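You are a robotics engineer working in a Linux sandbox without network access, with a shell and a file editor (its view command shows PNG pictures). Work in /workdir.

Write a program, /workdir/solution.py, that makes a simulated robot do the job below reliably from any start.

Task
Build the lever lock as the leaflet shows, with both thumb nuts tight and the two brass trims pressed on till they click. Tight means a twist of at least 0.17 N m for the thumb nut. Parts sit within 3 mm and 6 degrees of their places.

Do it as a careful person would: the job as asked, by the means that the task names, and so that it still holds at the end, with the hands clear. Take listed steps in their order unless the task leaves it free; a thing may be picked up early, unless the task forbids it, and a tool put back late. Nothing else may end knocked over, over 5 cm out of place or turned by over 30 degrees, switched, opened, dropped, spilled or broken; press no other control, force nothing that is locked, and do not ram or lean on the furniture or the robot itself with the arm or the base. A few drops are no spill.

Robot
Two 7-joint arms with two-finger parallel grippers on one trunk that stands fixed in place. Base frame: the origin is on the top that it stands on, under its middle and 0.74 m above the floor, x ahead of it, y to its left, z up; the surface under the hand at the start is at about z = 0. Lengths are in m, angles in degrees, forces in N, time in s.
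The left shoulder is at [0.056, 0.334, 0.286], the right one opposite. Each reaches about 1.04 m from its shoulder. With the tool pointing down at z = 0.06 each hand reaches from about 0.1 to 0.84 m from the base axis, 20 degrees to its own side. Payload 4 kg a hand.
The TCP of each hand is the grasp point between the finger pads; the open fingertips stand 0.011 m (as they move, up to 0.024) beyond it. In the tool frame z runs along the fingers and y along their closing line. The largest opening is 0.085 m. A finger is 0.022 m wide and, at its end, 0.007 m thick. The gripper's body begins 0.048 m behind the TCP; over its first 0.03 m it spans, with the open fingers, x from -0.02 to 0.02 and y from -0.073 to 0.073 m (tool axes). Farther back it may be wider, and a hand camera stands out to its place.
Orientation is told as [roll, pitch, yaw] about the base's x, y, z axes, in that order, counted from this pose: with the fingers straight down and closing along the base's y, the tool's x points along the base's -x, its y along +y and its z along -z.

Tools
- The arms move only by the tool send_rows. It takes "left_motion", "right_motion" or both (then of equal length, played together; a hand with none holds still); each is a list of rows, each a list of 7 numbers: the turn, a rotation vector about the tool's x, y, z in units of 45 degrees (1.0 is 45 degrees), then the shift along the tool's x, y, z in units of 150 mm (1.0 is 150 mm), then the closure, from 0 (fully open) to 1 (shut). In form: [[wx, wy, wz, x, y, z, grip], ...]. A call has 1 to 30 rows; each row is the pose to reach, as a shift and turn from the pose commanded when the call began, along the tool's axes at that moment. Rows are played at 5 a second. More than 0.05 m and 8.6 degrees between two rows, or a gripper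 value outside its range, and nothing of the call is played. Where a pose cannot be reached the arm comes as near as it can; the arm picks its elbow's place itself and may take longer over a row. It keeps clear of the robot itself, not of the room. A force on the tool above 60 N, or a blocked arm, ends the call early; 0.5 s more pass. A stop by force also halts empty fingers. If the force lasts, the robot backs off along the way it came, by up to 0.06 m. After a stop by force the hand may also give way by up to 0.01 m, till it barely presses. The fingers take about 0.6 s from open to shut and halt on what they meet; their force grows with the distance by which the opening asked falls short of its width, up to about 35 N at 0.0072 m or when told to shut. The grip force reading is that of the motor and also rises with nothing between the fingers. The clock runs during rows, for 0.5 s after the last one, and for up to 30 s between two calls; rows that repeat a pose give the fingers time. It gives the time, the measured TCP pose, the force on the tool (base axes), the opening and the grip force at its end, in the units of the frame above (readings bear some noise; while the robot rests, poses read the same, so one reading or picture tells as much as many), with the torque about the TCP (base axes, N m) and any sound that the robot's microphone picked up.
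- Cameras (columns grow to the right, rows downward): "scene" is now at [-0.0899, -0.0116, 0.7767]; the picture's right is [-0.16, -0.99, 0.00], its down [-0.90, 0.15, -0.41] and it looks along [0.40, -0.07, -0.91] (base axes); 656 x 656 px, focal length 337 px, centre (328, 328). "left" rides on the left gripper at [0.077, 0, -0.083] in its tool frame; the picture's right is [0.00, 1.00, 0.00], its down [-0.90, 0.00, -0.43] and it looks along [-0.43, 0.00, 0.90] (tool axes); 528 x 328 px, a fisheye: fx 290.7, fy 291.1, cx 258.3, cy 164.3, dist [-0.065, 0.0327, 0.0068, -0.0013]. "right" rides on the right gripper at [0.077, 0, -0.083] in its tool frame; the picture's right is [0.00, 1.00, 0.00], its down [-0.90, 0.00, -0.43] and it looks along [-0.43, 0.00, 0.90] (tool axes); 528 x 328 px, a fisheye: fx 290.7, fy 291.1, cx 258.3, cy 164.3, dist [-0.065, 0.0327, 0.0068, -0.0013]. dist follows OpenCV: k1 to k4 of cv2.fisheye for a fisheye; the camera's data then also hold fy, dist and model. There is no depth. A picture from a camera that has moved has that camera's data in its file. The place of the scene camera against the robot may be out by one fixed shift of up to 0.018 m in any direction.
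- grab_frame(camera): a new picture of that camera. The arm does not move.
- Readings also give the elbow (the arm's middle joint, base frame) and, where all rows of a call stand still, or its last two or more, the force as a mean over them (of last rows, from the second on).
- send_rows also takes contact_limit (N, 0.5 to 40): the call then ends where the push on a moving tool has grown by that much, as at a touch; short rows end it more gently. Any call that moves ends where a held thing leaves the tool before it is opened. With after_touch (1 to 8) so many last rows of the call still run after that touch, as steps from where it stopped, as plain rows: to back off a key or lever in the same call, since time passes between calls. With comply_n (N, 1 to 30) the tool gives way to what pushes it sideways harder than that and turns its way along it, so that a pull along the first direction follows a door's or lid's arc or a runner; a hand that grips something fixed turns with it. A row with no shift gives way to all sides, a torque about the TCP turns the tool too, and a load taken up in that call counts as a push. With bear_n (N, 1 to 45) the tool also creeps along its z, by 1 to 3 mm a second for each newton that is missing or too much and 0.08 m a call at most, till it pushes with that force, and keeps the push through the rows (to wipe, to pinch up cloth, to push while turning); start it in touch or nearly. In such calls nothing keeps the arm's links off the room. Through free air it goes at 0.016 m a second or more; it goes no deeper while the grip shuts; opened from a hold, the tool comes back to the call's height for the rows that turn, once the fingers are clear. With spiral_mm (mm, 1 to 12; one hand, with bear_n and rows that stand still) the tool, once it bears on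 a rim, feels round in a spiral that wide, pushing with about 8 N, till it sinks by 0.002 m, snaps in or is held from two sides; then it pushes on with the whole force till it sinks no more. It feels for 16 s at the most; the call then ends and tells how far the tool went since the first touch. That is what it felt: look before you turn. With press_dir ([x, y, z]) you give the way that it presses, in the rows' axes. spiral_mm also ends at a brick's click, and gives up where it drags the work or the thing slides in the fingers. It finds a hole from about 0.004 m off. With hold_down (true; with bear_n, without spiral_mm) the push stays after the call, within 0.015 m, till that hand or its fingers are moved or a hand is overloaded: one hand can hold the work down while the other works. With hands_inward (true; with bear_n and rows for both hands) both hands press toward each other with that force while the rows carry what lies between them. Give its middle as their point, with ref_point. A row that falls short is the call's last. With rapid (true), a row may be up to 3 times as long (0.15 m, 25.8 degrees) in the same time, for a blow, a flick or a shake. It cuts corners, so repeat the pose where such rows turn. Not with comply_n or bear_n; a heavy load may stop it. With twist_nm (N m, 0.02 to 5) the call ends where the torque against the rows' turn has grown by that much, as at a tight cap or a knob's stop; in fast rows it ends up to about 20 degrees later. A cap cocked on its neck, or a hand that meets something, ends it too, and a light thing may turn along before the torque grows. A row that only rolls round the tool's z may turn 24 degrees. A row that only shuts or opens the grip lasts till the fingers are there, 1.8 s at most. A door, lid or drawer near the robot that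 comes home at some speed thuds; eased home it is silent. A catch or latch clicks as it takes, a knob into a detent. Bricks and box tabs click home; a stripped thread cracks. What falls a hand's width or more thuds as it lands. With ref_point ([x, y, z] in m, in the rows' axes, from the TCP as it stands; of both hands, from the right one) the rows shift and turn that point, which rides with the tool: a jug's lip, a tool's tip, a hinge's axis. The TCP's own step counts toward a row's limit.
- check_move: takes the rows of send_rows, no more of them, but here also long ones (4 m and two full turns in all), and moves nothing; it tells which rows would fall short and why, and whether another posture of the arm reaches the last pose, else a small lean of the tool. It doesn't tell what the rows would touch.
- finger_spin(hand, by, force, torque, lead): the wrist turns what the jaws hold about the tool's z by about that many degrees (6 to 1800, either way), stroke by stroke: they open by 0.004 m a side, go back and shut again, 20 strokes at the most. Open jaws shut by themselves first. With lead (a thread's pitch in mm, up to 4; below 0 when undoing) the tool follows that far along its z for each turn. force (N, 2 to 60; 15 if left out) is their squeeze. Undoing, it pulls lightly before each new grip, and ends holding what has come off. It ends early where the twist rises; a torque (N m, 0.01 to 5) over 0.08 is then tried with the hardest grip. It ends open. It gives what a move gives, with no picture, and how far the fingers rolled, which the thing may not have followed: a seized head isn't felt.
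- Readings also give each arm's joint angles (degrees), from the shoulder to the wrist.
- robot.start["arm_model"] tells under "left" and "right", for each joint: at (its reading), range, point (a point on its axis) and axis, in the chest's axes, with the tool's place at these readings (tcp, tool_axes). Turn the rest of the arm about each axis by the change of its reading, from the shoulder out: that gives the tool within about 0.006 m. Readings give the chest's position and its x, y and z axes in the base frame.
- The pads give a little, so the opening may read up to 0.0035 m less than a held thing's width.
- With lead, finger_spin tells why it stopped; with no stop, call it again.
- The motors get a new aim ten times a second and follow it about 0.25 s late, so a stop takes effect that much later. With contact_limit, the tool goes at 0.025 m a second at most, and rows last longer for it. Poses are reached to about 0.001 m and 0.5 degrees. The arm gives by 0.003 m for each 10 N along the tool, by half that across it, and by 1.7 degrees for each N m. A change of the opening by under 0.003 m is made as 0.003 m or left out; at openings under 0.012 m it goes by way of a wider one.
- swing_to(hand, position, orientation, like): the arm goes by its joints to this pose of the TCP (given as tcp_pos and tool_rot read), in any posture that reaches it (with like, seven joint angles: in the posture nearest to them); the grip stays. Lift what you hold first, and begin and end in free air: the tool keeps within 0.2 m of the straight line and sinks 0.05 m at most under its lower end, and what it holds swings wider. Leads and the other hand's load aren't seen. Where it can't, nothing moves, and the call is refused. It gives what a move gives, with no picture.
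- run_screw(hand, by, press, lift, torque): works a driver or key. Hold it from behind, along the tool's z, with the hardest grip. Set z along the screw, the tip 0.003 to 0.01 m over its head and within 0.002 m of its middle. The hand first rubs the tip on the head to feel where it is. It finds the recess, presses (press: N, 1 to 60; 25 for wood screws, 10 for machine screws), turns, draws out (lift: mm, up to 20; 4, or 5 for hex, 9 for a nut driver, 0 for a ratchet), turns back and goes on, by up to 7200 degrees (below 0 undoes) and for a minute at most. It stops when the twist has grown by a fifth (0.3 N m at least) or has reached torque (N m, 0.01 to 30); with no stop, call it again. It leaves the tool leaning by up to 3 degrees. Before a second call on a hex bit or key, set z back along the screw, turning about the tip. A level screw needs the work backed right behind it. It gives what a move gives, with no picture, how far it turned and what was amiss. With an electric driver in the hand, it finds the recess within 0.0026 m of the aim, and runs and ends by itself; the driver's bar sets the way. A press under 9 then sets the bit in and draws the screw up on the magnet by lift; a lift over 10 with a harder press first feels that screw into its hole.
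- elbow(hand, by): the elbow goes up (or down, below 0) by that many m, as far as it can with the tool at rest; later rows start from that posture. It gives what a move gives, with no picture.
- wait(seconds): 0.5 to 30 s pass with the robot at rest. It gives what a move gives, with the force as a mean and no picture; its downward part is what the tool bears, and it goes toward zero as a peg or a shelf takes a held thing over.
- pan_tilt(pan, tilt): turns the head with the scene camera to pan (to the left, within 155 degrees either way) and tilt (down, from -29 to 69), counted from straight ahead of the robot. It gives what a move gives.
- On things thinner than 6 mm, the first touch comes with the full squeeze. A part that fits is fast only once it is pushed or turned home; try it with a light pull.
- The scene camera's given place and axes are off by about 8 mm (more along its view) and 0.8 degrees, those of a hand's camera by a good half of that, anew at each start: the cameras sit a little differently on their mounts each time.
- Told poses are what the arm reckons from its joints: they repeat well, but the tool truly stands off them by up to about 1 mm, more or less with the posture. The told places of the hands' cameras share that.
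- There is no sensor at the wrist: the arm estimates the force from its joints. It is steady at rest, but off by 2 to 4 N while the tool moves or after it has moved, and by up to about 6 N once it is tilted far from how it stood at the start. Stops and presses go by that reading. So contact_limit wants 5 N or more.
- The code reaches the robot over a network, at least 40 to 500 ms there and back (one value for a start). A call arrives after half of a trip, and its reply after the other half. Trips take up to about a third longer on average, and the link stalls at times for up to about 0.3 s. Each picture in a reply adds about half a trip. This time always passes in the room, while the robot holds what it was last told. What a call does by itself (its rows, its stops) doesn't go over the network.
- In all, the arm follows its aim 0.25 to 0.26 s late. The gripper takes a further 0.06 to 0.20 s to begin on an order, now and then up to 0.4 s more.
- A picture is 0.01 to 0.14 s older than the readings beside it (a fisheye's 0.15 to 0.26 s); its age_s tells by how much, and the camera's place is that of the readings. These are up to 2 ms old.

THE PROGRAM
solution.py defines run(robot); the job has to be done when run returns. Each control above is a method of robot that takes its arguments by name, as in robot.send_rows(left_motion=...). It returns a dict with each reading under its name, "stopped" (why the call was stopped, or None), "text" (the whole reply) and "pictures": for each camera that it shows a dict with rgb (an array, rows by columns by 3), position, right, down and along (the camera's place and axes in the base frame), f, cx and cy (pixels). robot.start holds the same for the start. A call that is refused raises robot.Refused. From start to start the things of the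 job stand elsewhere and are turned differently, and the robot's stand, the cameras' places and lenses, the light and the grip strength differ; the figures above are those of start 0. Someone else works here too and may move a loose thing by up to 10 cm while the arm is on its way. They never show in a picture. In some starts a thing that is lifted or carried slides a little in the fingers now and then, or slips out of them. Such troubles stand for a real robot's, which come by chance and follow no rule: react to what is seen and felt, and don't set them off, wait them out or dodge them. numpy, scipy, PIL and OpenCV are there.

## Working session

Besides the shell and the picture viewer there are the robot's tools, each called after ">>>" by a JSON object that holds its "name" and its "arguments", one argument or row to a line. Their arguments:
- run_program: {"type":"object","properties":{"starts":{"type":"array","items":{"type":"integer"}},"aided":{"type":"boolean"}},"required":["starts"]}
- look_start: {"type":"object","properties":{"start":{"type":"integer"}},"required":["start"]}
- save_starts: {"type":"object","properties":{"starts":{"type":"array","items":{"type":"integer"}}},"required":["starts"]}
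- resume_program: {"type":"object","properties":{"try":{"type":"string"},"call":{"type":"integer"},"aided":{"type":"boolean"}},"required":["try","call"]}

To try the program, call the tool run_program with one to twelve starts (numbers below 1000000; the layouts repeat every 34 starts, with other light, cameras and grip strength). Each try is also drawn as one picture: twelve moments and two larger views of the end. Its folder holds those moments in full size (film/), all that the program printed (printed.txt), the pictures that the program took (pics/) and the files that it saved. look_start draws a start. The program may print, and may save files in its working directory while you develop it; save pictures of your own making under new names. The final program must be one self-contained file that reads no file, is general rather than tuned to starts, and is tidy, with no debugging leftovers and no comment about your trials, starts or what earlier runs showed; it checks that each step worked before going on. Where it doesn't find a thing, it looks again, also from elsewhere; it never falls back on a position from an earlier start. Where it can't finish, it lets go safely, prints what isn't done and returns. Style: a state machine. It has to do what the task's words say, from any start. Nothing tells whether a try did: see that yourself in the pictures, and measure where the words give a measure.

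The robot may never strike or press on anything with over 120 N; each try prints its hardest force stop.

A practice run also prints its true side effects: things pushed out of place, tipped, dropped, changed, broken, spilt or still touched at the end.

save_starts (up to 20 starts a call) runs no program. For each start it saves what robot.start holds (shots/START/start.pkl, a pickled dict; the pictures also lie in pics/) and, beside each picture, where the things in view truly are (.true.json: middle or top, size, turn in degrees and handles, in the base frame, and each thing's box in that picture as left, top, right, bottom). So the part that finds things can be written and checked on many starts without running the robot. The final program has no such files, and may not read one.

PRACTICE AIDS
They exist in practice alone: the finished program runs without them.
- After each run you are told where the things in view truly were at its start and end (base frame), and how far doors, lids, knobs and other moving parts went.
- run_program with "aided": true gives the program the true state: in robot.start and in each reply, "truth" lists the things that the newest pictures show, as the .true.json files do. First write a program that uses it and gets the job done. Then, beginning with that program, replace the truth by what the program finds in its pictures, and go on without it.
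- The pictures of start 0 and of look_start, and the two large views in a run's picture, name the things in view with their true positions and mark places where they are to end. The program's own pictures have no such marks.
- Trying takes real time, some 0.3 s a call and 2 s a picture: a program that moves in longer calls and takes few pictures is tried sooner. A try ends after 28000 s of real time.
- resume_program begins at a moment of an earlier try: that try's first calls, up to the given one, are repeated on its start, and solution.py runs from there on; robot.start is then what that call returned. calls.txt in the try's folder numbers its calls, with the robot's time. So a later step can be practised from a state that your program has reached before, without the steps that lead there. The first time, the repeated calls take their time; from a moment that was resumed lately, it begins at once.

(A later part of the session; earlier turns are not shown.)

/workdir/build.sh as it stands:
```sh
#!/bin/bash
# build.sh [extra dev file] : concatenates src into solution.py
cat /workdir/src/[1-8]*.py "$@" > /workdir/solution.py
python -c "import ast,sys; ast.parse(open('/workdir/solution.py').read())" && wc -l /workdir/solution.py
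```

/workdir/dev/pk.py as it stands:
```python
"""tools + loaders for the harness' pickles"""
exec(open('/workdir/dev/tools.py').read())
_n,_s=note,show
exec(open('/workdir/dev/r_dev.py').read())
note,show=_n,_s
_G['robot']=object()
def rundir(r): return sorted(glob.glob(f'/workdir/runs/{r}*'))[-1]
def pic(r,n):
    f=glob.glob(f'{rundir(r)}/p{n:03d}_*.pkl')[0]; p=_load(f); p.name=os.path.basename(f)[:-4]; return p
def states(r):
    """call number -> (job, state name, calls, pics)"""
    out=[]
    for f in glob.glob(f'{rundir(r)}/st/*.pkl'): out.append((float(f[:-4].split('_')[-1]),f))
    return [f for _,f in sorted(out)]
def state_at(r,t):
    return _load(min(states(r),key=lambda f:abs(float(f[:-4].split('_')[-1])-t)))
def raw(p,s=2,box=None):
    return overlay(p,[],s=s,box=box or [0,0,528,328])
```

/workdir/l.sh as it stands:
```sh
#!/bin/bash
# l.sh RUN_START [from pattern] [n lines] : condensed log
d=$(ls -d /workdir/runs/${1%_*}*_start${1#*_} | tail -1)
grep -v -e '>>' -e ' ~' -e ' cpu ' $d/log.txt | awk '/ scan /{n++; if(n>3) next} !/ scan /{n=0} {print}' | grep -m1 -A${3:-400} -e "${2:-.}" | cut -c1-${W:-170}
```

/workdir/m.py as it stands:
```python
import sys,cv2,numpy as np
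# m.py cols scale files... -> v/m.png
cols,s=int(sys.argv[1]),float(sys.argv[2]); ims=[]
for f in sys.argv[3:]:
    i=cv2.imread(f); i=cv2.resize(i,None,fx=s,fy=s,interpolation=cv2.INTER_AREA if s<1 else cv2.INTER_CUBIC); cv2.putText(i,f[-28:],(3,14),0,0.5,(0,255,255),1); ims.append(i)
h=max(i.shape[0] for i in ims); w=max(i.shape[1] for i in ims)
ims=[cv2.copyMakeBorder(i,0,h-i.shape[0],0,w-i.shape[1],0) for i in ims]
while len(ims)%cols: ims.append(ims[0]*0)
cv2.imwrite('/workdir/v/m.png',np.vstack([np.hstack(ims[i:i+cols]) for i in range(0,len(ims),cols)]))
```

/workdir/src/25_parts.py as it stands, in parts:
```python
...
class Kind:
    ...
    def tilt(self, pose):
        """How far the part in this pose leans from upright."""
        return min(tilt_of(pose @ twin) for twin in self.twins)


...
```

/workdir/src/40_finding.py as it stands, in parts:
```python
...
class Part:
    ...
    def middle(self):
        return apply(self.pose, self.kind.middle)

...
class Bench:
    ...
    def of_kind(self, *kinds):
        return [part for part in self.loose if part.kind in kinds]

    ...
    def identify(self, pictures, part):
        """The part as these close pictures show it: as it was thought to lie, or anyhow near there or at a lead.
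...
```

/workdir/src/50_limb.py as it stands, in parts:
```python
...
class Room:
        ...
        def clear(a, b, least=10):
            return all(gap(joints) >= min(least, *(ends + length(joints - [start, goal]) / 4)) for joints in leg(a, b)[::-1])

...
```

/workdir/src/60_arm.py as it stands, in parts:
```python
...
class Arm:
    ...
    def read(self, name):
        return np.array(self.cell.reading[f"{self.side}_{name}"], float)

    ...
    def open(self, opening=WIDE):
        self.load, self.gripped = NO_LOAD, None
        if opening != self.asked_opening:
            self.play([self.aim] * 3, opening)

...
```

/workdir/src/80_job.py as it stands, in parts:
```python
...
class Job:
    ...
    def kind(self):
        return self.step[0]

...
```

```bash
cd /workdir && cat > dev/t_re.py <<'EOF'
# re-run identify offline on the saved examine states: t_re.py RUNGLOB steps...
exec(open('/workdir/dev/pk.py').read())
LOG=[]
def note(*a): LOG.append(' '.join(map(_fmt,a)))
steps=list(map(int,sys.argv[2:]))
for d in sorted(glob.glob('runs/'+sys.argv[1])):
    R=os.path.basename(d)
    if not os.path.exists(d+'/log.txt'): continue
    L=open(d+'/log.txt').read().split('\n')
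    for i,l in enumerate(L):
        w=l.split()
        if len(w)==5 and w[2:4]==['>>','examine'] and int(w[4]) in steps:
            job,name,c,n=state_at(R,float(w[1][:-1]))
            P=[pic(R,n+k) for k in (1,2) if glob.glob(f'{d}/p{n+k:03d}_examine.pkl')]
            old=next((x for x in L[i:i+12] if ' examined ' in x),'')
            part=([q for q in job.bench.of_kind(job.kind) if q.strayed] or [None])[0]
            if not P or not part: print(R,w[1],'skip',name); continue
            LOG.clear(); f=job.bench.identify(P,part)
            print(R[-3:],w[1],'p%d'%(n+1),job.kind.name,'%.2f'%f.worth,f.middle.round(),'tilt %.0f'%job.kind.tilt(f.pose),LOG,'| was',old.split('examined')[-1][:80],flush=True)
EOF
OMP_NUM_THREADS=1 timeout 570 python dev/t_re.py '02[67]_*' 14 15 18
```

```text
174 980s p74 thumb nut 0.96 [237.  35.   7.] tilt 0 ['identify [0.86 0.96]'] | was  0.96 [236.65 34.91 7.08] [-0.65 1.25 0.57] 0.00 [152.15 0.49]
174 1714s p88 key 1.00 [389. -40.  58.] tilt 0 [] | was  0.55 [389.42 -40.58 94.31] [0.18 -0.20 0.00] 0.14 [35.91 0.41]
174 1753s p91 key 1.00 [389. -40.  58.] tilt 0 [] | was  0.53 [389.43 -40.30 94.31] [0.09 -0.14 0.00] 0.14 [35.91 0.60]
174 1803s p94 key 1.00 [389. -40.  58.] tilt 0 [] | was  0.67 [371.22 53.18 54.21] [-17.77 93.14 -40.10] 102.90 [95.25 103.82]
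174 1860s p97 key 0.62 [412. -46.  59.] tilt 83 ['identify [0.25 0.50 0.62 0.53 0.51]'] | was  0.62 [412.33 -46.33 58.78] [41.01 -99.09 4.57] 83.01 [23.99 83.11]
189 1449s p79 thumb nut 0.79 [ 47. 452.   9.] tilt 22 ['identify [0.04 0.79]'] | was  0.79 [46.80 452.34 8.65] [-28.76 -0.38 2.14] 22.15 [290.50 22.21]
189 1528s p81 thumb nut 0.83 [317. 217.   7.] tilt 180 ['identify [0.22 0.83]'] | was  0.84 [317.33 216.84 5.85] [4.25 -2.07 -0.65] 0.43 [123.88 0.54]
189 1648s p85 thumb nut 0.69 [305. 329.  59.] tilt 179 ['identify [0.39 0.69]'] | was  0.69 [305.62 328.78 55.65] [0.23 -0.28 -2.06] 0.62 [1.60 6.23]
189 1786s p89 thumb nut 0.70 [305. 329.  58.] tilt 179 ['identify [0.47 0.70]'] | was  0.73 [305.01 328.51 55.47] [-0.06 -0.80 -2.24] 1.73 [1.80 6.54]
189 1882s p93 thumb nut 0.74 [306. 329.  58.] tilt 179 ['identify [0.53 0.74]'] | was  0.78 [306.17 329.03 57.04] [0.69 0.01 0.00] 0.00 [0.93 0.08]
189 2033s p97 thumb nut 0.68 [305. 329.  59.] tilt 179 ['identify [0.41 0.68]'] | was  0.68 [305.14 328.61 58.53] [0.11 -0.64 1.44] 178.79 [1.37 178.80]
189 2119s p100 thumb nut 0.92 [321. 228.  12.] tilt 90 ['identify [0.10 0.92]'] | was  0.92 [320.90 228.05 11.63] [7.82 9.13 -17.25] 89.53 [111.79 89.53]
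189 2177s p103 thumb nut 0.97 [313. 215.   6.] tilt 0 ['identify [0.35 0.97]'] | was  0.97 [312.99 214.99 6.47] [-0.09 -3.93 -5.24] 0.00 [124.97 0.63]
190 1167s p72 thumb nut 0.88 [354. -47.  64.] tilt 1 ['identify [0.46 0.88]'] | was  0.88 [353.85 -46.78 64.06] [-0.10 0.22 -2.74] 1.22 [6.89 6.50]
190 1828s p87 key 0.92 [436. -39.  55.] tilt 89 ['identify [0.29 0.47 0.92]'] | was  0.92 [435.92 -39.39 54.91] [11.35 -16.52 -39.39] 88.83 [47.74 89.55]
194 1149s p75 thumb nut 0.89 [233.  -5.   6.] tilt 0 ['identify [0.83 0.89]'] | was  0.89 [232.69 -5.05 6.32] [0.16 0.18 -0.20] 0.00 [138.07 0.09]
194 1181s p78 thumb nut 0.77 [234.  19.   6.] tilt 180 ['identify [-0.04 0.42 0.77]'] | was  0.80 [234.52 19.24 4.83] [-29.91 30.03 -1.70] 6.34 [146.36 6.69]
194 1238s p82 thumb nut 0.65 [354. -47.  57.] tilt 179 ['identify [0.21 0.65 0.22]'] | was  0.71 [354.78 -47.34 56.07] [0.90 0.09 -9.97] 8.43 [1.46 8.44]
194 1393s p86 thumb nut 0.70 [355. -48.  59.] tilt 179 ['identify [0.52 0.70]'] | was  0.77 [354.22 -47.45 57.34] [0.08 -0.23 -0.00] 0.00 [0.40 0.55]
194 1470s p92 thumb nut 0.69 [355. -47.  58.] tilt 179 ['identify [0.20 0.69]'] | was  0.73 [354.78 -46.88 55.38] [1.94 -0.93 -10.62] 4.71 [2.10 4.87]
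194 1536s p96 thumb nut 0.62 [354. -48.  58.] tilt 178 ['identify [0.19 0.62 0.27]'] | was  0.66 [354.51 -48.41 56.56] [1.13 -1.55 -8.66] 9.24 [1.37 9.39]
194 1727s p100 thumb nut 0.64 [354. -47.  58.] tilt 178 ['identify [0.51 0.64]'] | was  0.76 [353.35 -47.24 56.70] [-0.37 -0.31 0.00] 0.00 [0.73 0.75]
194 1864s p104 thumb nut 0.68 [355. -47.  58.] tilt 179 ['identify [0.49 0.68]'] | was  0.74 [354.45 -47.06 57.04] [0.33 0.14 -0.00] 0.00 [0.69 0.70]
194 1991s p108 thumb nut 0.65 [353. -47.  58.] tilt 178 ['identify [0.47 0.65 0.27]'] | was  0.72 [352.71 -47.43 56.73] [-1.15 -0.22 -0.79] 8.72 [1.24 8.72]
194 2058s p113 thumb nut 0.81 [246. -22.   7.] tilt 180 ['identify [0.27 0.81]'] | was  0.84 [245.89 -21.83 6.18] [-3.91 -4.26 -4.96] 0.00 [122.12 0.08]
194 2203s p117 thumb nut 0.65 [354. -48.  58.] tilt 179 ['identify [0.46 0.65]'] | was  0.71 [354.20 -47.44 57.33] [0.43 -0.23 0.00] 0.00 [0.37 0.11]
194 2261s p121 thumb nut 0.68 [354. -48.  59.] tilt 178 ['identify [0.33 0.68]'] | was  0.71 [354.08 -47.62 55.59] [0.48 -0.94 -10.08] 1.68 [1.65 7.62]
194 2392s p125 thumb nut 0.68 [354. -47.  58.] tilt 178 ['identify [0.51 0.68]'] | was  0.76 [353.32 -47.20 56.65] [-0.27 -0.76 0.00] 0.00 [0.79 0.01]
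```

```bash
cd /workdir; (OMP_NUM_THREADS=1 timeout 570 python dev/t_moves.py a > /tmp/ma.txt 2>&1 &) ; OMP_NUM_THREADS=1 timeout 570 python dev/t_moves.py b > /tmp/mb.txt 2>&1; sleep 5; cat /tmp/ma.txt /tmp/mb.txt | cut -c1-220
```

```text
0 55s hops 8.2 20 | 
2 58s hops 8.0 17 | 
4 21s hops 7.4 14 | 
6 29s hops 7.4 15 | 
8 56s hops 8.7 21 | 
10 40s hops 7.5 17 | 
12 64s hops 8.0 13 | 
14 51s hops 8.5 21 | latch bolt: high
16 86s hops 8.0 14 | 
18 85s hops 9.1 18 | 
1 37s hops 8.8 16 | 
3 27s hops 7.5 12 | 
5 64s hops 8.5 17 | 
7 29s hops 8.0 13 | 
9 29s hops 7.6 15 | 
11 45s hops 7.9 15 | 
13 84s hops 7.5 15 | latch bolt: high | sleeve: high | round trim: high
15 65s hops 7.9 16 | 
17 39s hops 7.9 17 | 
19 55s hops 7.6 14 | 
21 32s hops 8.5 15 | 
```

```bash
cd /workdir && ./build.sh dev/r_dev.py && rm -rf src_v4 && cp -r src src_v4 && cat > dev/mem.sh <<'EOF'
#!/bin/bash
while true; do echo "$(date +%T) $(free -m | awk '/Mem/{print $3,$7}') $(ps -eo rss,pcpu,comm | awk '/python/{printf "%d/%d ",$1/1024,$2}')" >> /workdir/mem.log; sleep 60; done
EOF
chmod +x dev/mem.sh; rm -f mem.log; (setsid nohup dev/mem.sh > /dev/null 2>&1 &)
```

```text
2875 /workdir/solution.py
```

>>> {"name": "run_program", "arguments": {
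  "starts": [215,219,229,230,231,233,234,235,236,237]
}}

```text
start 215: the program ran to its end; ended at 1196 s after 611 calls; force stops 0; side effects: none; picture: runs/028_start215/film.png
truly, at the start (base frame, m): latch bolt middle [0.386, 0.122, 0.009], turned 61.0 degrees; latch spring middle [0.59, -0.358, 0.007], turned 103.0 degrees; latch follower middle [0.116, 0.008, 0.011], turned 77.0 degrees; snib slide middle [0.273, 0.139, 0.01], turned 140.0 degrees; dead bolt middle [0.391, 0.246, 0.012], turned -37.0 degrees; red lever plate middle [0.468, -0.102, 0.018], turned -87.0 degrees; blue lever plate middle [0.416, -0.199, 0.018], turned -87.0 degrees; yellow lever plate middle [0.464, -0.009, 0.018], turned -87.0 degrees; green lever plate middle [0.408, -0.011, 0.018], turned -87.0 degrees; purple lever plate middle [0.412, -0.105, 0.018], turned -87.0 degrees; key barrel middle [0.156, -0.131, 0.011], turned -20.0 degrees; spacer sleeve middle [0.44, -0.428, 0.013], turned -168.0 degrees; spacer sleeve middle [0.179, -0.173, 0.013], turned 89.0 degrees; clear lock plate middle [0.252, -0.365, 0.009], turned 130.0 degrees; spindle knob middle [0.226, -0.201, 0.034], turned -5.0 degrees; lever key middle [0.469, -0.293, 0.044], turned -92.0 degrees
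truly, at the end (base frame, m): latch bolt middle [0.324, -0.078, 0.031], turned -90.0 degrees; latch spring middle [0.328, -0.161, 0.029], turned -90.0 degrees; latch follower middle [0.294, -0.135, 0.033], turned -90.0 degrees; snib slide middle [0.261, -0.185, 0.032], turned -90.0 degrees; dead bolt middle [0.285, -0.065, 0.034], turned -90.0 degrees; red lever plate middle [0.285, -0.083, 0.028], turned -90.0 degrees; blue lever plate middle [0.285, -0.083, 0.032], turned -90.0 degrees; yellow lever plate middle [0.285, -0.083, 0.036], turned -90.0 degrees; green lever plate middle [0.285, -0.082, 0.04], turned -90.0 degrees; purple lever plate middle [0.285, -0.083, 0.044], turned -90.0 degrees; key barrel middle [0.259, -0.088, 0.033], turned -90.0 degrees; spacer sleeve middle [0.253, -0.053, 0.035], turned -115.0 degrees; spacer sleeve middle [0.304, -0.17, 0.035], turned 71.0 degrees; clear lock plate middle [0.293, -0.114, 0.067], turned -89.0 degrees; spindle knob middle [0.226, -0.201, 0.034], turned -5.0 degrees; lever key middle [0.469, -0.293, 0.044], turned -92.0 degrees
snib: it does not go into its place
sleeve: it slipped out of the right hand
clear plate: it does not go into its place
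clear plate: there is no place to set it down
Not done: clear plate, thumb nut, thumb nut, oval trim, round trim, key, knob

start 219: the program ran to its end; ended at 2262 s after 956 calls; force stops 0; side effects: none; picture: runs/028_start219/film.png
truly, at the start (base frame, m): latch bolt middle [0.209, 0.197, 0.009], turned 4.0 degrees; latch spring middle [0.243, -0.145, 0.007], turned 13.0 degrees; latch follower middle [0.162, 0.364, 0.011], turned -95.0 degrees; snib slide middle [0.343, 0.336, 0.01], turned -11.0 degrees; dead bolt middle [0.236, 0.256, 0.012], turned 0.0 degrees; red lever plate middle [0.393, 0.153, 0.018], turned -92.0 degrees; blue lever plate middle [0.334, 0.061, 0.018], turned -92.0 degrees; yellow lever plate middle [0.396, 0.247, 0.018], turned -92.0 degrees; green lever plate middle [0.34, 0.249, 0.018], turned -92.0 degrees; purple lever plate middle [0.337, 0.155, 0.018], turned -92.0 degrees; key barrel middle [0.082, 0.486, 0.011], turned 79.0 degrees; spacer sleeve middle [0.344, -0.106, 0.021], turned -118.0 degrees; spacer sleeve middle [0.436, -0.228, 0.013], turned 116.0 degrees; clear lock plate middle [0.055, -0.189, 0.009], turned -12.0 degrees; spindle knob middle [0.211, -0.242, 0.034], turned -15.0 degrees; lever key middle [0.37, -0.06, 0.044], turned -86.0 degrees
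truly, at the end (base frame, m): latch bolt middle [0.224, 0.123, 0.031], turned -90.0 degrees; latch spring middle [0.228, 0.04, 0.029], turned 90.0 degrees; latch follower middle [0.196, 0.065, 0.033], turned -86.0 degrees; snib slide middle [0.161, 0.015, 0.032], turned -90.0 degrees; dead bolt middle [0.185, 0.136, 0.034], turned -90.0 degrees; red lever plate middle [0.185, 0.118, 0.028], turned -90.0 degrees; blue lever plate middle [0.185, 0.118, 0.032], turned -90.0 degrees; yellow lever plate middle [0.185, 0.118, 0.036], turned -90.0 degrees; green lever plate middle [0.185, 0.118, 0.04], turned -90.0 degrees; purple lever plate middle [0.185, 0.117, 0.044], turned -90.0 degrees; key barrel middle [0.16, 0.112, 0.033], turned -90.0 degrees; spacer sleeve middle [0.205, 0.03, 0.035], turned 147.0 degrees; spacer sleeve middle [0.153, 0.146, 0.035], turned 159.0 degrees; clear lock plate middle [0.194, 0.09, 0.056], turned -90.0 degrees; spindle knob middle [0.186, 0.062, 0.059], turned 9.0 degrees; lever key middle [0.16, 0.112, 0.058], turned -90.0 degrees
follower: the fingers did not close on it
follower: the fingers did not close on it
follower: the fingers did not close on it
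follower: swing_to was refused: it found no way there; nothing moved
The lock is built.

start 229: the program ran to its end; ended at 1355 s after 673 calls; force stops 0; side effects: none; picture: runs/028_start229/film.png
truly, at the start (base frame, m): latch bolt middle [0.172, 0.238, 0.009], turned 176.0 degrees; latch spring middle [0.225, -0.255, 0.007], turned 126.0 degrees; latch follower middle [0.377, 0.189, 0.011], turned -157.0 degrees; snib slide middle [0.194, -0.004, 0.01], turned 127.0 degrees; dead bolt middle [0.11, -0.004, 0.012], turned -160.0 degrees; red lever plate middle [0.477, -0.099, 0.018], turned -93.0 degrees; blue lever plate middle [0.416, -0.19, 0.018], turned -93.0 degrees; yellow lever plate middle [0.482, -0.005, 0.018], turned -93.0 degrees; green lever plate middle [0.426, -0.003, 0.018], turned -93.0 degrees; purple lever plate middle [0.421, -0.096, 0.018], turned -93.0 degrees; key barrel middle [0.159, -0.101, 0.011], turned 86.0 degrees; spacer sleeve middle [0.296, -0.266, 0.013], turned -114.0 degrees; spacer sleeve middle [0.527, -0.421, 0.013], turned -180.0 degrees; clear lock plate middle [0.248, -0.381, 0.009], turned -80.0 degrees; spindle knob middle [0.576, -0.421, 0.034], turned 40.0 degrees; lever key middle [0.464, -0.313, 0.044], turned -82.0 degrees
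truly, at the end (base frame, m): latch bolt middle [0.324, -0.077, 0.031], turned -90.0 degrees; latch spring middle [0.328, -0.16, 0.029], turned 90.0 degrees; latch follower middle [0.295, -0.135, 0.033], turned -90.0 degrees; snib slide middle [0.261, -0.185, 0.032], turned -89.0 degrees; dead bolt middle [0.285, -0.064, 0.034], turned -90.0 degrees; red lever plate middle [0.285, -0.083, 0.028], turned -90.0 degrees; blue lever plate middle [0.285, -0.083, 0.032], turned -90.0 degrees; yellow lever plate middle [0.285, -0.083, 0.036], turned -90.0 degrees; green lever plate middle [0.285, -0.083, 0.04], turned -90.0 degrees; purple lever plate middle [0.285, -0.083, 0.044], turned -90.0 degrees; key barrel middle [0.259, -0.088, 0.033], turned -90.0 degrees; spacer sleeve middle [0.305, -0.17, 0.035], turned -134.0 degrees; spacer sleeve middle [0.253, -0.054, 0.035], turned -118.0 degrees; clear lock plate middle [0.294, -0.11, 0.056], turned -90.0 degrees; spindle knob middle [0.285, -0.138, 0.059], turned 90.0 degrees; lever key middle [0.26, -0.088, 0.058], turned -90.0 degrees
The lock is built.

start 230: the program ran to its end; ended at 1458 s after 760 calls; force stops 0; side effects: none; picture: runs/028_start230/film.png
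truly, at the start (base frame, m): latch bolt middle [0.299, 0.639, 0.009], turned -76.0 degrees; latch spring middle [0.605, 0.145, 0.007], turned 174.0 degrees; latch follower middle [0.125, 0.61, 0.011], turned 28.0 degrees; snib slide middle [0.405, 0.569, 0.01], turned 142.0 degrees; dead bolt middle [0.327, 0.793, 0.012], turned -5.0 degrees; red lever plate middle [0.497, 0.397, 0.018], turned -92.0 degrees; blue lever plate middle [0.438, 0.305, 0.018], turned -92.0 degrees; yellow lever plate middle [0.5, 0.491, 0.018], turned -92.0 degrees; green lever plate middle [0.444, 0.493, 0.018], turned -92.0 degrees; purple lever plate middle [0.441, 0.399, 0.018], turned -92.0 degrees; key barrel middle [0.157, 0.663, 0.011], turned -11.0 degrees; spacer sleeve middle [0.189, 0.319, 0.013], turned -105.0 degrees; spacer sleeve middle [0.425, 0.162, 0.021], turned -137.0 degrees; clear lock plate middle [0.176, 0.118, 0.009], turned 13.0 degrees; spindle knob middle [0.49, 0.149, 0.042], turned 155.0 degrees; lever key middle [0.478, 0.195, 0.044], turned -100.0 degrees
truly, at the end (base frame, m): latch bolt middle [0.324, 0.422, 0.031], turned -90.0 degrees; latch spring middle [0.328, 0.34, 0.029], turned 90.0 degrees; latch follower middle [0.295, 0.365, 0.033], turned -90.0 degrees; snib slide middle [0.262, 0.315, 0.032], turned -90.0 degrees; dead bolt middle [0.286, 0.436, 0.034], turned -90.0 degrees; red lever plate middle [0.285, 0.418, 0.028], turned -90.0 degrees; blue lever plate middle [0.285, 0.418, 0.032], turned -90.0 degrees; yellow lever plate middle [0.286, 0.417, 0.036], turned -90.0 degrees; green lever plate middle [0.286, 0.417, 0.04], turned -90.0 degrees; purple lever plate middle [0.285, 0.418, 0.044], turned -90.0 degrees; key barrel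 middle [0.26, 0.412, 0.033], turned -90.0 degrees; spacer sleeve middle [0.305, 0.33, 0.035], turned -98.0 degrees; spacer sleeve middle [0.253, 0.446, 0.035], turned -109.0 degrees; clear lock plate middle [0.293, 0.389, 0.056], turned -90.0 degrees; spindle knob middle [0.285, 0.362, 0.059], turned -180.0 degrees; lever key middle [0.26, 0.412, 0.058], turned -91.0 degrees
The lock is built.

start 231: the program ran to its end; ended at 1627 s after 721 calls; force stops 0; side effects: none; picture: runs/028_start231/film.png
truly, at the start (base frame, m): latch bolt middle [0.437, 0.115, 0.009], turned 43.0 degrees; latch spring middle [0.543, -0.367, 0.007], turned 111.0 degrees; latch follower middle [0.135, -0.125, 0.011], turned -64.0 degrees; snib slide middle [0.241, 0.107, 0.01], turned -15.0 degrees; dead bolt middle [0.079, -0.03, 0.012], turned -95.0 degrees; red lever plate middle [0.475, -0.114, 0.018], turned -89.0 degrees; blue lever plate middle [0.422, -0.209, 0.018], turned -89.0 degrees; yellow lever plate middle [0.473, -0.02, 0.018], turned -89.0 degrees; green lever plate middle [0.417, -0.021, 0.018], turned -89.0 degrees; purple lever plate middle [0.419, -0.115, 0.018], turned -89.0 degrees; key barrel middle [0.174, -0.03, 0.011], turned -54.0 degrees; spacer sleeve middle [0.138, -0.361, 0.013], turned 0.0 degrees; spacer sleeve middle [0.237, -0.232, 0.013], turned 10.0 degrees; clear lock plate middle [0.301, -0.339, 0.009], turned -89.0 degrees; spindle knob middle [0.464, -0.438, 0.034], turned -52.0 degrees; lever key middle [0.471, -0.315, 0.044], turned -90.0 degrees
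truly, at the end (base frame, m): latch bolt middle [0.324, -0.078, 0.031], turned -90.0 degrees; latch spring middle [0.328, -0.16, 0.029], turned -90.0 degrees; latch follower middle [0.295, -0.135, 0.033], turned -91.0 degrees; snib slide middle [0.261, -0.185, 0.032], turned -90.0 degrees; dead bolt middle [0.285, -0.065, 0.034], turned -90.0 degrees; red lever plate middle [0.285, -0.083, 0.028], turned -90.0 degrees; blue lever plate middle [0.285, -0.083, 0.032], turned -91.0 degrees; yellow lever plate middle [0.286, -0.083, 0.036], turned -91.0 degrees; green lever plate middle [0.285, -0.083, 0.04], turned -90.0 degrees; purple lever plate middle [0.285, -0.083, 0.044], turned -90.0 degrees; key barrel middle [0.259, -0.088, 0.033], turned -90.0 degrees; spacer sleeve middle [0.305, -0.171, 0.035], turned 101.0 degrees; spacer sleeve middle [0.253, -0.054, 0.035], turned 31.0 degrees; clear lock plate middle [0.293, -0.11, 0.056], turned -90.0 degrees; spindle knob middle [0.285, -0.138, 0.059], turned -1.0 degrees; lever key middle [0.259, -0.088, 0.058], turned -90.0 degrees
sleeve: send_rows was refused: row 1 steps farther than a row can; nothing moved
sleeve: the fingers met something beside it
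key barrel: it slipped out of the right hand
The lock is built.

start 233: the program ran to its end; ended at 1867 s after 778 calls; force stops 0; side effects: none; picture: runs/028_start233/film.png
truly, at the start (base frame, m): latch bolt middle [0.304, 0.721, 0.009], turned -64.0 degrees; latch spring middle [0.293, 0.523, 0.007], turned -77.0 degrees; latch follower middle [0.351, 0.515, 0.011], turned 127.0 degrees; snib slide middle [0.143, 0.598, 0.01], turned 152.0 degrees; dead bolt middle [0.571, 0.697, 0.012], turned -16.0 degrees; red lever plate middle [0.491, 0.498, 0.018], turned -93.0 degrees; blue lever plate middle [0.431, 0.407, 0.018], turned -93.0 degrees; yellow lever plate middle [0.495, 0.592, 0.018], turned -93.0 degrees; green lever plate middle [0.439, 0.595, 0.018], turned -93.0 degrees; purple lever plate middle [0.435, 0.501, 0.018], turned -93.0 degrees; key barrel middle [0.114, 0.514, 0.011], turned -54.0 degrees; spacer sleeve middle [0.392, 0.006, 0.013], turned -123.0 degrees; spacer sleeve middle [0.422, 0.198, 0.021], turned 145.0 degrees; clear lock plate middle [0.15, 0.177, 0.009], turned 161.0 degrees; spindle knob middle [0.545, 0.093, 0.034], turned 139.0 degrees; lever key middle [0.466, 0.202, 0.044], turned -113.0 degrees
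truly, at the end (base frame, m): latch bolt middle [0.324, 0.422, 0.031], turned -90.0 degrees; latch spring middle [0.328, 0.34, 0.029], turned -90.0 degrees; latch follower middle [0.294, 0.364, 0.033], turned -90.0 degrees; snib slide middle [0.262, 0.315, 0.032], turned -91.0 degrees; dead bolt middle [0.285, 0.435, 0.034], turned -90.0 degrees; red lever plate middle [0.285, 0.417, 0.028], turned -90.0 degrees; yellow lever plate middle [0.285, 0.418, 0.036], turned -90.0 degrees; green lever plate middle [0.285, 0.417, 0.04], turned -90.0 degrees; purple lever plate middle [0.285, 0.417, 0.044], turned -90.0 degrees; key barrel middle [0.259, 0.411, 0.033], turned -89.0 degrees; spacer sleeve middle [0.253, 0.446, 0.035], turned -102.0 degrees; spacer sleeve middle [0.305, 0.33, 0.035], turned 80.0 degrees; clear lock plate middle [0.292, 0.389, 0.056], turned -90.0 degrees; spindle knob middle [0.285, 0.361, 0.059], turned 180.0 degrees; lever key middle [0.259, 0.412, 0.058], turned -91.0 degrees; thumb nut middle [0.253, 0.446, 0.058], turned -62.0 degrees
thumb nut: swing_to was refused: it found no way there; nothing moved
thumb nut: swing_to was refused: it found no way there; nothing moved
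The lock is built.

start 234: the program ran to its end; ended at 1777 s after 877 calls; force stops 0; side effects: none; picture: runs/028_start234/film.png
truly, at the start (base frame, m): latch bolt middle [0.082, 0.217, 0.009], turned -135.0 degrees; latch spring middle [0.101, 0.128, 0.007], turned 35.0 degrees; latch follower middle [0.263, 0.35, 0.011], turned -165.0 degrees; snib slide middle [0.27, 0.282, 0.01], turned 52.0 degrees; dead bolt middle [0.414, 0.395, 0.012], turned -129.0 degrees; red lever plate middle [0.385, 0.071, 0.018], turned -91.0 degrees; blue lever plate middle [0.327, -0.022, 0.018], turned -91.0 degrees; yellow lever plate middle [0.386, 0.165, 0.018], turned -91.0 degrees; green lever plate middle [0.33, 0.166, 0.018], turned -91.0 degrees; purple lever plate middle [0.329, 0.072, 0.018], turned -91.0 degrees; key barrel middle [0.139, 0.427, 0.011], turned 92.0 degrees; spacer sleeve middle [0.241, -0.054, 0.013], turned 57.0 degrees; spacer sleeve middle [0.095, -0.039, 0.013], turned 57.0 degrees; clear lock plate middle [0.111, -0.182, 0.009], turned -16.0 degrees; spindle knob middle [0.416, -0.211, 0.034], turned -73.0 degrees; lever key middle [0.356, -0.168, 0.044], turned -106.0 degrees
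truly, at the end (base frame, m): latch bolt middle [0.224, 0.122, 0.031], turned -90.0 degrees; latch spring middle [0.228, 0.04, 0.029], turned -90.0 degrees; latch follower middle [0.195, 0.065, 0.033], turned -90.0 degrees; snib slide middle [0.162, 0.015, 0.032], turned -89.0 degrees; dead bolt middle [0.186, 0.135, 0.034], turned -90.0 degrees; red lever plate middle [0.185, 0.118, 0.028], turned -90.0 degrees; blue lever plate middle [0.185, 0.118, 0.032], turned -90.0 degrees; yellow lever plate middle [0.185, 0.118, 0.036], turned -90.0 degrees; green lever plate middle [0.185, 0.118, 0.04], turned -90.0 degrees; purple lever plate middle [0.185, 0.117, 0.044], turned -90.0 degrees; key barrel middle [0.159, 0.112, 0.033], turned -90.0 degrees; spacer sleeve middle [0.153, 0.146, 0.035], turned 57.0 degrees; spacer sleeve middle [0.205, 0.03, 0.035], turned 139.0 degrees; clear lock plate middle [0.193, 0.09, 0.056], turned -90.0 degrees; spindle knob middle [0.184, 0.062, 0.059], turned -89.0 degrees; lever key middle [0.159, 0.111, 0.058], turned -89.0 degrees
latch bolt: swing_to was refused: it found no way there; nothing moved
key barrel: swing_to was refused: it found no way there; nothing moved
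key barrel: swing_to was refused: it found no way there; nothing moved
round trim: it does not go into its place
round trim: it slipped out of the right hand
The lock is built.

start 235: the program ran to its end; ended at 1677 s after 831 calls; force stops 0; side effects: none; picture: runs/028_start235/film.png
truly, at the start (base frame, m): latch bolt middle [0.402, 0.592, 0.009], turned 83.0 degrees; latch spring middle [0.436, 0.191, 0.007], turned 168.0 degrees; latch follower middle [0.277, 0.708, 0.011], turned 82.0 degrees; snib slide middle [0.073, 0.556, 0.01], turned -169.0 degrees; dead bolt middle [0.296, 0.525, 0.012], turned 106.0 degrees; red lever plate middle [0.431, 0.339, 0.018], turned -90.0 degrees; blue lever plate middle [0.375, 0.245, 0.018], turned -90.0 degrees; yellow lever plate middle [0.431, 0.433, 0.018], turned -90.0 degrees; green lever plate middle [0.375, 0.433, 0.018], turned -90.0 degrees; purple lever plate middle [0.375, 0.339, 0.018], turned -90.0 degrees; key barrel middle [0.215, 0.585, 0.011], turned 14.0 degrees; spacer sleeve middle [0.128, 0.211, 0.013], turned 74.0 degrees; spacer sleeve middle [0.409, 0.01, 0.013], turned -82.0 degrees; clear lock plate middle [0.25, 0.082, 0.009], turned -93.0 degrees; spindle knob middle [0.497, 0.026, 0.034], turned -102.0 degrees; lever key middle [0.421, 0.135, 0.044], turned -90.0 degrees
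truly, at the end (base frame, m): latch bolt middle [0.274, 0.372, 0.031], turned -90.0 degrees; latch spring middle [0.278, 0.29, 0.029], turned 90.0 degrees; latch follower middle [0.245, 0.314, 0.033], turned -91.0 degrees; snib slide middle [0.212, 0.265, 0.032], turned -90.0 degrees; dead bolt middle [0.235, 0.385, 0.034], turned -90.0 degrees; blue lever plate middle [0.236, 0.368, 0.032], turned -90.0 degrees; yellow lever plate middle [0.236, 0.367, 0.036], turned -91.0 degrees; green lever plate middle [0.235, 0.367, 0.04], turned -90.0 degrees; purple lever plate middle [0.235, 0.368, 0.044], turned -90.0 degrees; key barrel middle [0.209, 0.362, 0.033], turned -90.0 degrees; spacer sleeve middle [0.255, 0.28, 0.035], turned 83.0 degrees; spacer sleeve middle [0.203, 0.396, 0.035], turned -57.0 degrees; clear lock plate middle [0.243, 0.339, 0.056], turned -90.0 degrees; spindle knob middle [0.235, 0.312, 0.059], turned -91.0 degrees; lever key middle [0.208, 0.362, 0.058], turned -92.0 degrees; thumb nut middle [0.255, 0.28, 0.058], turned 68.0 degrees
The lock is built.

start 236: the program ran to its end; ended at 1675 s after 692 calls; force stops 0; side effects: none; picture: runs/028_start236/film.png
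truly, at the start (base frame, m): latch bolt middle [0.173, -0.038, 0.009], turned 27.0 degrees; latch spring middle [0.664, 0.264, 0.007], turned -26.0 degrees; latch follower middle [0.345, -0.193, 0.011], turned -162.0 degrees; snib slide middle [0.281, 0.065, 0.01], turned -92.0 degrees; dead bolt middle [0.183, 0.054, 0.012], turned 14.0 degrees; red lever plate middle [0.369, 0.185, 0.018], turned 0.0 degrees; blue lever plate middle [0.463, 0.129, 0.018], turned 0.0 degrees; yellow lever plate middle [0.275, 0.186, 0.018], turned 0.0 degrees; green lever plate middle [0.275, 0.13, 0.018], turned 0.0 degrees; purple lever plate middle [0.369, 0.129, 0.018], turned 0.0 degrees; key barrel middle [0.44, -0.115, 0.011], turned -151.0 degrees; spacer sleeve middle [0.531, -0.034, 0.013], turned 126.0 degrees; clear lock plate middle [0.726, -0.056, 0.009], turned 169.0 degrees; spindle knob middle [0.585, -0.038, 0.034], turned -13.0 degrees; lever key middle [0.615, 0.171, 0.044], turned 0.0 degrees; thumb nut middle [0.145, 0.297, 0.007], turned -39.0 degrees
truly, at the end (base frame, m): latch bolt middle [0.377, 0.023, 0.031], turned 0.0 degrees; latch spring middle [0.46, 0.028, 0.029], turned 0.0 degrees; latch follower middle [0.435, -0.006, 0.033], turned 0.0 degrees; snib slide middle [0.485, -0.039, 0.032], turned 0.0 degrees; dead bolt middle [0.365, -0.015, 0.034], turned 0.0 degrees; blue lever plate middle [0.382, -0.015, 0.032], turned 0.0 degrees; yellow lever plate middle [0.383, -0.015, 0.036], turned 0.0 degrees; green lever plate middle [0.383, -0.015, 0.04], turned 0.0 degrees; purple lever plate middle [0.383, -0.015, 0.044], turned 0.0 degrees; key barrel middle [0.388, -0.041, 0.033], turned 0.0 degrees; spacer sleeve middle [0.354, -0.047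, 0.035], turned 135.0 degrees; spacer sleeve middle [0.47, 0.004, 0.035], turned 127.0 degrees; clear lock plate middle [0.409, -0.007, 0.056], turned 0.0 degrees; spindle knob middle [0.437, -0.016, 0.059], turned 1.0 degrees; lever key middle [0.388, -0.042, 0.058], turned -1.0 degrees; thumb nut middle [0.47, 0.005, 0.058], turned 105.0 degrees
thumb nut: it did not run down tight
The lock is built.

start 237: the program ran to its end; ended at 1637 s after 823 calls; force stops 0; side effects: none; picture: runs/028_start237/film.png
truly, at the start (base frame, m): latch bolt middle [0.105, 0.023, 0.009], turned -122.0 degrees; latch spring middle [0.54, 0.017, 0.007], turned -31.0 degrees; latch follower middle [0.213, 0.111, 0.011], turned 129.0 degrees; snib slide middle [0.274, 0.073, 0.01], turned -172.0 degrees; dead bolt middle [0.236, 0.016, 0.012], turned 170.0 degrees; red lever plate middle [0.421, 0.193, 0.018], turned 2.0 degrees; blue lever plate middle [0.517, 0.14, 0.018], turned 2.0 degrees; yellow lever plate middle [0.327, 0.19, 0.018], turned 2.0 degrees; green lever plate middle [0.329, 0.134, 0.018], turned 2.0 degrees; purple lever plate middle [0.423, 0.137, 0.018], turned 2.0 degrees; key barrel middle [0.274, -0.065, 0.011], turned -118.0 degrees; spacer sleeve middle [0.559, 0.078, 0.013], turned 0.0 degrees; spacer sleeve middle [0.767, 0.197, 0.013], turned 41.0 degrees; clear lock plate middle [0.651, -0.127, 0.009], turned -36.0 degrees; spindle knob middle [0.6, 0.025, 0.034], turned 130.0 degrees; lever key middle [0.639, 0.191, 0.044], turned -7.0 degrees
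truly, at the end (base frame, m): latch bolt middle [0.377, 0.024, 0.031], turned 0.0 degrees; latch spring middle [0.46, 0.028, 0.029], turned 0.0 degrees; snib slide middle [0.485, -0.039, 0.032], turned 0.0 degrees; dead bolt middle [0.365, -0.015, 0.034], turned 0.0 degrees; red lever plate middle [0.383, -0.016, 0.028], turned 0.0 degrees; blue lever plate middle [0.382, -0.015, 0.032], turned 0.0 degrees; yellow lever plate middle [0.383, -0.015, 0.036], turned 0.0 degrees; green lever plate middle [0.383, -0.015, 0.04], turned 0.0 degrees; purple lever plate middle [0.383, -0.015, 0.044], turned 0.0 degrees; key barrel middle [0.389, -0.041, 0.033], turned -1.0 degrees; spacer sleeve middle [0.47, 0.005, 0.035], turned 51.0 degrees; clear lock plate middle [0.411, -0.006, 0.056], turned 0.0 degrees; spindle knob middle [0.438, -0.014, 0.059], turned -179.0 degrees; lever key middle [0.389, -0.041, 0.058], turned 0.0 degrees; thumb nut middle [0.354, -0.047, 0.058], turned -62.0 degrees; thumb nut middle [0.47, 0.005, 0.058], turned 168.0 degrees
snib: it slipped out of the right hand
The lock is built.
```

```bash
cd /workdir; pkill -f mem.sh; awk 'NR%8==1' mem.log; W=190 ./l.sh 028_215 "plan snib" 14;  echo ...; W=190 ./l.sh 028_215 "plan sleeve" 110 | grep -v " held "
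```

```text
88 269s plan snib left 1.46 True 0.00 0.00 0.37 0.49 28.00 0.00
92 278s close look 0.85 [-1.90 1.66 -0.00] [-0.00 -0.00 0.18] 0
95 285s down [0.11 0.24 -0.02] 38.00 37.60
96 286s closed 28.10 28.00 [-0.50 -1.90 0.10]
112 313s held [0.92 0.70 0.69 0.70]
112 313s align 0.61 [1.21 0.07 0.54] held 0.92 [0.78 0.14 -0.16] [-0.02 0.76 0.15]
115 323s insert [0.12 0.16 1.73] [-0.50 0.80 0.50]
117 326s held [0.72 0.67 0.65 0.70]
117 326s align 0.59 [1.16 -0.06 0.53] held 0.72 [0.11 0.03 -0.10] [-0.31 0.19 -0.20]
120 335s insert [-0.18 0.46 2.03] [-0.40 0.30 -0.10]
122 338s held [0.71 0.65 0.69 0.65]
122 338s align 0.59 [1.13 0.16 0.78] held 0.71 [0.10 0.03 -0.14] [-0.08 -0.03 -0.04]
125 344s insert [0.23 0.85 27.01] [-1.10 -1.60 -1.10]
127 345s held [0.71 0.69 0.69 0.66]
127 345s align 0.59 [1.04 0.04 0.88] held 0.71 [0.17 0.01 -0.21] [0.02 0.07 -0.14]
...
396 808s plan sleeve right 1.21 True 0.00 0.00 0.00 0.01 14.30 0.00
399 818s close look 0.64 [0.30 0.17 0.00] [-0.00 0.00 -3.69] 0
402 825s down [-0.18 0.07 0.14] 24.30 24.50
403 827s closed 15.10 14.30 [-0.10 -2.40 0.50]
412 842s TROUBLE carry it slipped out of the right hand
421 854s identify [0.03 0.82]
421 854s examined 0.82 [403.32 -252.58 12.35] [-20.77 -2.28 -0.02] 73.10 [250.60 73.28]
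421 854s plan sleeve right 3.75 False 3.25 55.00 0.36 4.95 14.30 21.00
425 866s close look 0.84 [-0.06 0.04 0.18] [0.94 0.02 0.29] 2
428 872s down [-0.51 0.40 -0.34] 24.30 24.50
429 874s closed 15.70 14.30 [0.70 -1.30 1.20]
444 896s insert [-0.22 0.13 0.06] [1.30 -2.90 3.50]
459 920s identify [0.26 0.88]
459 920s examined 0.88 [257.90 51.14 12.85] [4.88 0.46 -1.22] 0.43 [106.86 0.62]
459 920s plan sleeve right 1.26 True 0.43 0.00 0.05 0.01 14.30 0.00
463 928s close look 0.85 [0.29 -0.05 0.00] [0.00 -0.00 -0.01] 2
466 935s down [-0.16 -0.25 0.24] 24.30 23.60
467 936s closed 15.10 14.30 [-0.40 -0.70 -0.10]
477 954s insert [0.23 -0.06 -0.42] [-0.40 -3.50 5.10]
483 962s sits 1.41 [-0.80 -0.24 0.30] [-0.07 0.27 0.33]
483 962s plan sleeve left 0.93 True 0.00 0.00 0.87 0.07 14.30 0.00
489 976s close look 0.56 [-0.00 -0.18 0.00] [0.00 0.00 4.01] 0
492 984s down [-0.01 0.00 -0.28] 24.30 24.50
493 985s closed 15.70 14.30 [0.70 -0.90 1.00]
503 1005s insert [0.01 -0.53 -2.26] [1.00 0.20 -0.90]
509 1012s sits 1.18 [0.48 -0.06 0.27] [0.67 0.15 -0.22]
509 1012s plan key barrel left 2.56 True 0.00 0.00 0.67 1.89 17.80 0.00
513 1019s close look 0.83 [0.69 -0.27 -0.00] [0.00 -0.00 1.43] 0
516 1026s down [-0.18 0.23 0.19] 27.80 27.50
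517 1028s closed 16.70 17.80 [-0.10 -0.60 1.60]
528 1049s insert [-0.13 0.04 0.31] [-0.70 0.80 2.90]
534 1057s sits 1.75 [-0.15 0.10 0.21] [0.21 -0.16 0.63]
534 1057s plan clear plate left 3.70 True 10.00 10.00 2.21 0.89 13.80 0.00
539 1069s close look 0.66 [-1.49 -0.00 0.00] [-0.00 0.00 -0.16] 0
542 1076s down [-0.62 -0.34 0.02] 23.80 23.90
543 1078s closed 14.00 13.80 [0.10 -1.20 1.20]
558 1099s slid 0.69
561 1107s insert [0.84 0.68 10.16] [0.40 0.30 -0.60]
563 1109s slid 0.92
566 1116s insert [0.74 0.62 13.84] [-1.20 0.60 0.90]
571 1126s insert [0.87 0.81 14.07] [0.90 -1.60 -0.60]
576 1135s insert [-0.22 0.59 13.98] [1.60 -1.10 -0.40]
581 1144s insert [0.13 -0.24 17.26] [0.70 -2.00 1.00]
586 1152s insert [0.71 0.24 13.01] [0.30 -0.50 -0.50]
591 1162s insert [0.28 0.49 16.01] [-0.90 0.00 -1.60]
596 1170s insert [0.31 0.32 15.65] [-0.70 -2.30 0.70]
601 1179s insert [0.03 0.04 16.31] [0.70 -0.90 0.70]
606 1188s insert [0.11 0.52 14.93] [-0.90 -1.10 0.20]
607 1189s TROUBLE insert it does not go into its place
607 1189s TROUBLE set_down there is no place to set it downawk: fatal: cannot open file `mem.log' for reading: No such file or directory
```

```bash
cd /workdir && ls mem.log dev/mem.sh; W=190 ./l.sh 028_215 "plan snib" 60 | sed -n '14,50p' | grep -v "s held "; echo; W=190 ./l.sh 028_215 "plan clear plate" 22; ls runs/028_start215/o*align.jpg | tail -12; grep -n "^#11[45] " -A8 runs/028_start215/text.txt | cut -c1-220 | head -30
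```

```text
dev/mem.sh
127 345s align 0.59 [1.04 0.04 0.88] held 0.71 [0.17 0.01 -0.21] [0.02 0.07 -0.14]
130 354s insert [0.02 0.54 1.93] [-1.70 0.20 0.00]
132 357s align 0.58 [0.85 -0.22 0.37] held 0.71 [0.03 -0.00 -0.13] [-0.09 -0.20 0.02]
135 366s insert [-0.03 0.99 2.73] [-1.30 0.20 -1.00]
137 369s align 0.57 [1.23 -0.57 0.77] held 0.70 [0.12 -0.02 -0.19] [-0.01 -0.03 0.03]
140 378s insert [0.62 0.81 2.23] [2.60 -0.60 0.60]
142 381s align 0.60 [0.60 -0.59 0.14] held 0.70 [0.12 -0.04 -0.15] [-0.01 0.02 -0.01]
145 386s insert [0.55 -0.52 28.32] [-0.20 0.20 0.90]
147 388s align 0.59 [0.92 -0.12 0.62] held 0.71 [0.00 -0.01 -0.11] [-0.10 -0.30 0.18]
150 397s insert [0.32 -1.23 2.60] [0.20 0.40 2.20]
152 399s align 0.58 [1.15 -0.07 0.89] held 0.70 [0.18 0.03 -0.24] [-0.02 -0.01 -0.16]
155 405s insert [0.27 -0.83 28.17] [2.20 -1.40 0.30]
157 406s align 0.60 [0.71 -0.29 0.47] held 0.70 [0.04 -0.06 -0.16] [0.05 -0.23 0.13]
160 416s insert [0.28 -1.28 3.37] [-0.50 -1.50 -0.50]
161 418s TROUBLE insert it does not go into its place
173 436s insert [0.35 0.43 3.88] [-0.50 0.60 1.30]
184 451s identify [0.76 0.82]
184 451s examined 0.82 [252.01 51.81 10.14] [-1.00 1.13 0.14] 0.24 [237.51 44.15]
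184 451s plan snib right 1.86 True 0.24 0.00 0.21 1.05 28.00 0.00
190 468s close look 0.80 [0.17 -0.66 -0.00] [-0.00 0.00 -0.72] 2
193 474s down [-0.27 -0.09 -0.25] 38.00 38.30
194 476s closed 28.10 28.00 [0.70 -2.80 0.80]
205 491s align 0.71 [0.41 -0.69 0.45] held 0.81 [-0.16 0.04 0.19] [0.21 0.66 -0.02]
207 499s insert [-0.53 0.60 -1.38] [3.10 -2.60 4.60]
213 507s sits 1.12 [-0.41 -0.73 -0.07] [0.20 0.40 -1.92]
213 507s plan follower left 1.22 True 5.00 5.00 0.59 0.63 21.80 0.00
217 518s close look 0.59 [-0.71 -0.63 -0.00] [-0.00 -0.00 -1.93] 0
220 525s down [-0.28 -0.15 -0.21] 31.80 31.10
221 527s closed 22.30 21.80 [-0.80 -1.60 -1.20]

534 1057s plan clear plate left 3.70 True 10.00 10.00 2.21 0.89 13.80 0.00
539 1069s close look 0.66 [-1.49 -0.00 0.00] [-0.00 0.00 -0.16] 0
542 1076s down [-0.62 -0.34 0.02] 23.80 23.90
543 1078s closed 14.00 13.80 [0.10 -1.20 1.20]
558 1099s held [0.62 0.77 0.75 0.63]
558 1099s align 0.32 [-0.45 0.25 -0.36] held 0.77 [1.19 -0.05 3.44] [-0.13 -2.52 0.02]
558 1099s slid 0.69
561 1107s insert [0.84 0.68 10.16] [0.40 0.30 -0.60]
563 1109s held [0.45 0.51 0.51 0.46]
563 1109s align 0.37 [0.69 -0.10 0.88] held 0.51 [-0.23 0.17 -4.91] [-0.18 2.72 -0.29]
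563 1109s slid 0.92
566 1116s insert [0.74 0.62 13.84] [-1.20 0.60 0.90]
568 1118s held [0.49 0.41 0.44 0.42]
568 1118s align 0.31 [0.47 0.05 0.01] held 0.49 [-0.07 0.06 0.12] [0.03 -0.46 0.09]
571 1126s insert [0.87 0.81 14.07] [0.90 -1.60 -0.60]
573 1127s held [0.52 0.50 0.42 0.49]
573 1127s align 0.34 [0.33 -0.31 0.19] held 0.52 [-0.06 0.16 0.22] [0.04 -0.07 -0.17]
576 1135s insert [-0.22 0.59 13.98] [1.60 -1.10 -0.40]
578 1136s held [0.52 0.47 0.45 0.49]
578 1136s align 0.32 [-0.32 -0.16 -0.62] held 0.52 [0.01 0.02 0.14] [-0.06 0.03 -0.05]
581 1144s insert [0.13 -0.24 17.26] [0.70 -2.00 1.00]
583 1145s held [0.53 0.50 0.50 0.43]
583 1145s align 0.36 [0.72 -0.02 0.44] held 0.53 [0.02 0.03 0.18] [-0.00 0.03 -0.01]
runs/028_start215/o062_align.jpg
runs/028_start215/o065_align.jpg
runs/028_start215/o068_align.jpg
runs/028_start215/o069_align.jpg
runs/028_start215/o070_align.jpg
runs/028_start215/o071_align.jpg
runs/028_start215/o072_align.jpg
runs/028_start215/o073_align.jpg
runs/028_start215/o074_align.jpg
runs/028_start215/o075_align.jpg
runs/028_start215/o076_align.jpg
runs/028_start215/o077_align.jpg
2135:#114 send_rows {'contact_limit': 6}
2136-time_s: 321.2
2137-left_tcp_pos: [0.2605, -0.1854, 0.0558]
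2138-left_tool_rot: [0.0, -0.6, 180.0]
2139-left_ft_force: [0.3, 0.9, 0.7]
2140-left_wrist_torque: [-0.13, -0.07, -0.01]
2141-left_width: 0.0281
2142-left_gripper_force: 39.4
2143-left_joint angles: [68.4, 48.1, 0.1, 81.8, -0.8, 50.3, -67.8]
--
2158:#115 send_rows {'contact_limit': 6}
2159-time_s: 323.1
2160-left_tcp_pos: [0.2605, -0.1856, 0.0558]
2161-left_tool_rot: [0.0, -0.6, 180.0]
2162-left_ft_force: [-0.5, 0.8, 0.5]
2163-left_wrist_torque: [-0.08, -0.16, -0.03]
2164-left_width: 0.0281
2165-left_gripper_force: 39.7
2166-left_joint angles: [68.4, 48.1, 0.1, 81.7, -0.8, 50.4, -67.8]ls: cannot access 'mem.log': No such file or directory
```

```bash
cd /workdir && d=runs/028_start215; python m.py 2 0.6 $d/o068_align.jpg $d/o069_align.jpg $d/o070_align.jpg $d/o077_align.jpg
```

```text
(no output)
```

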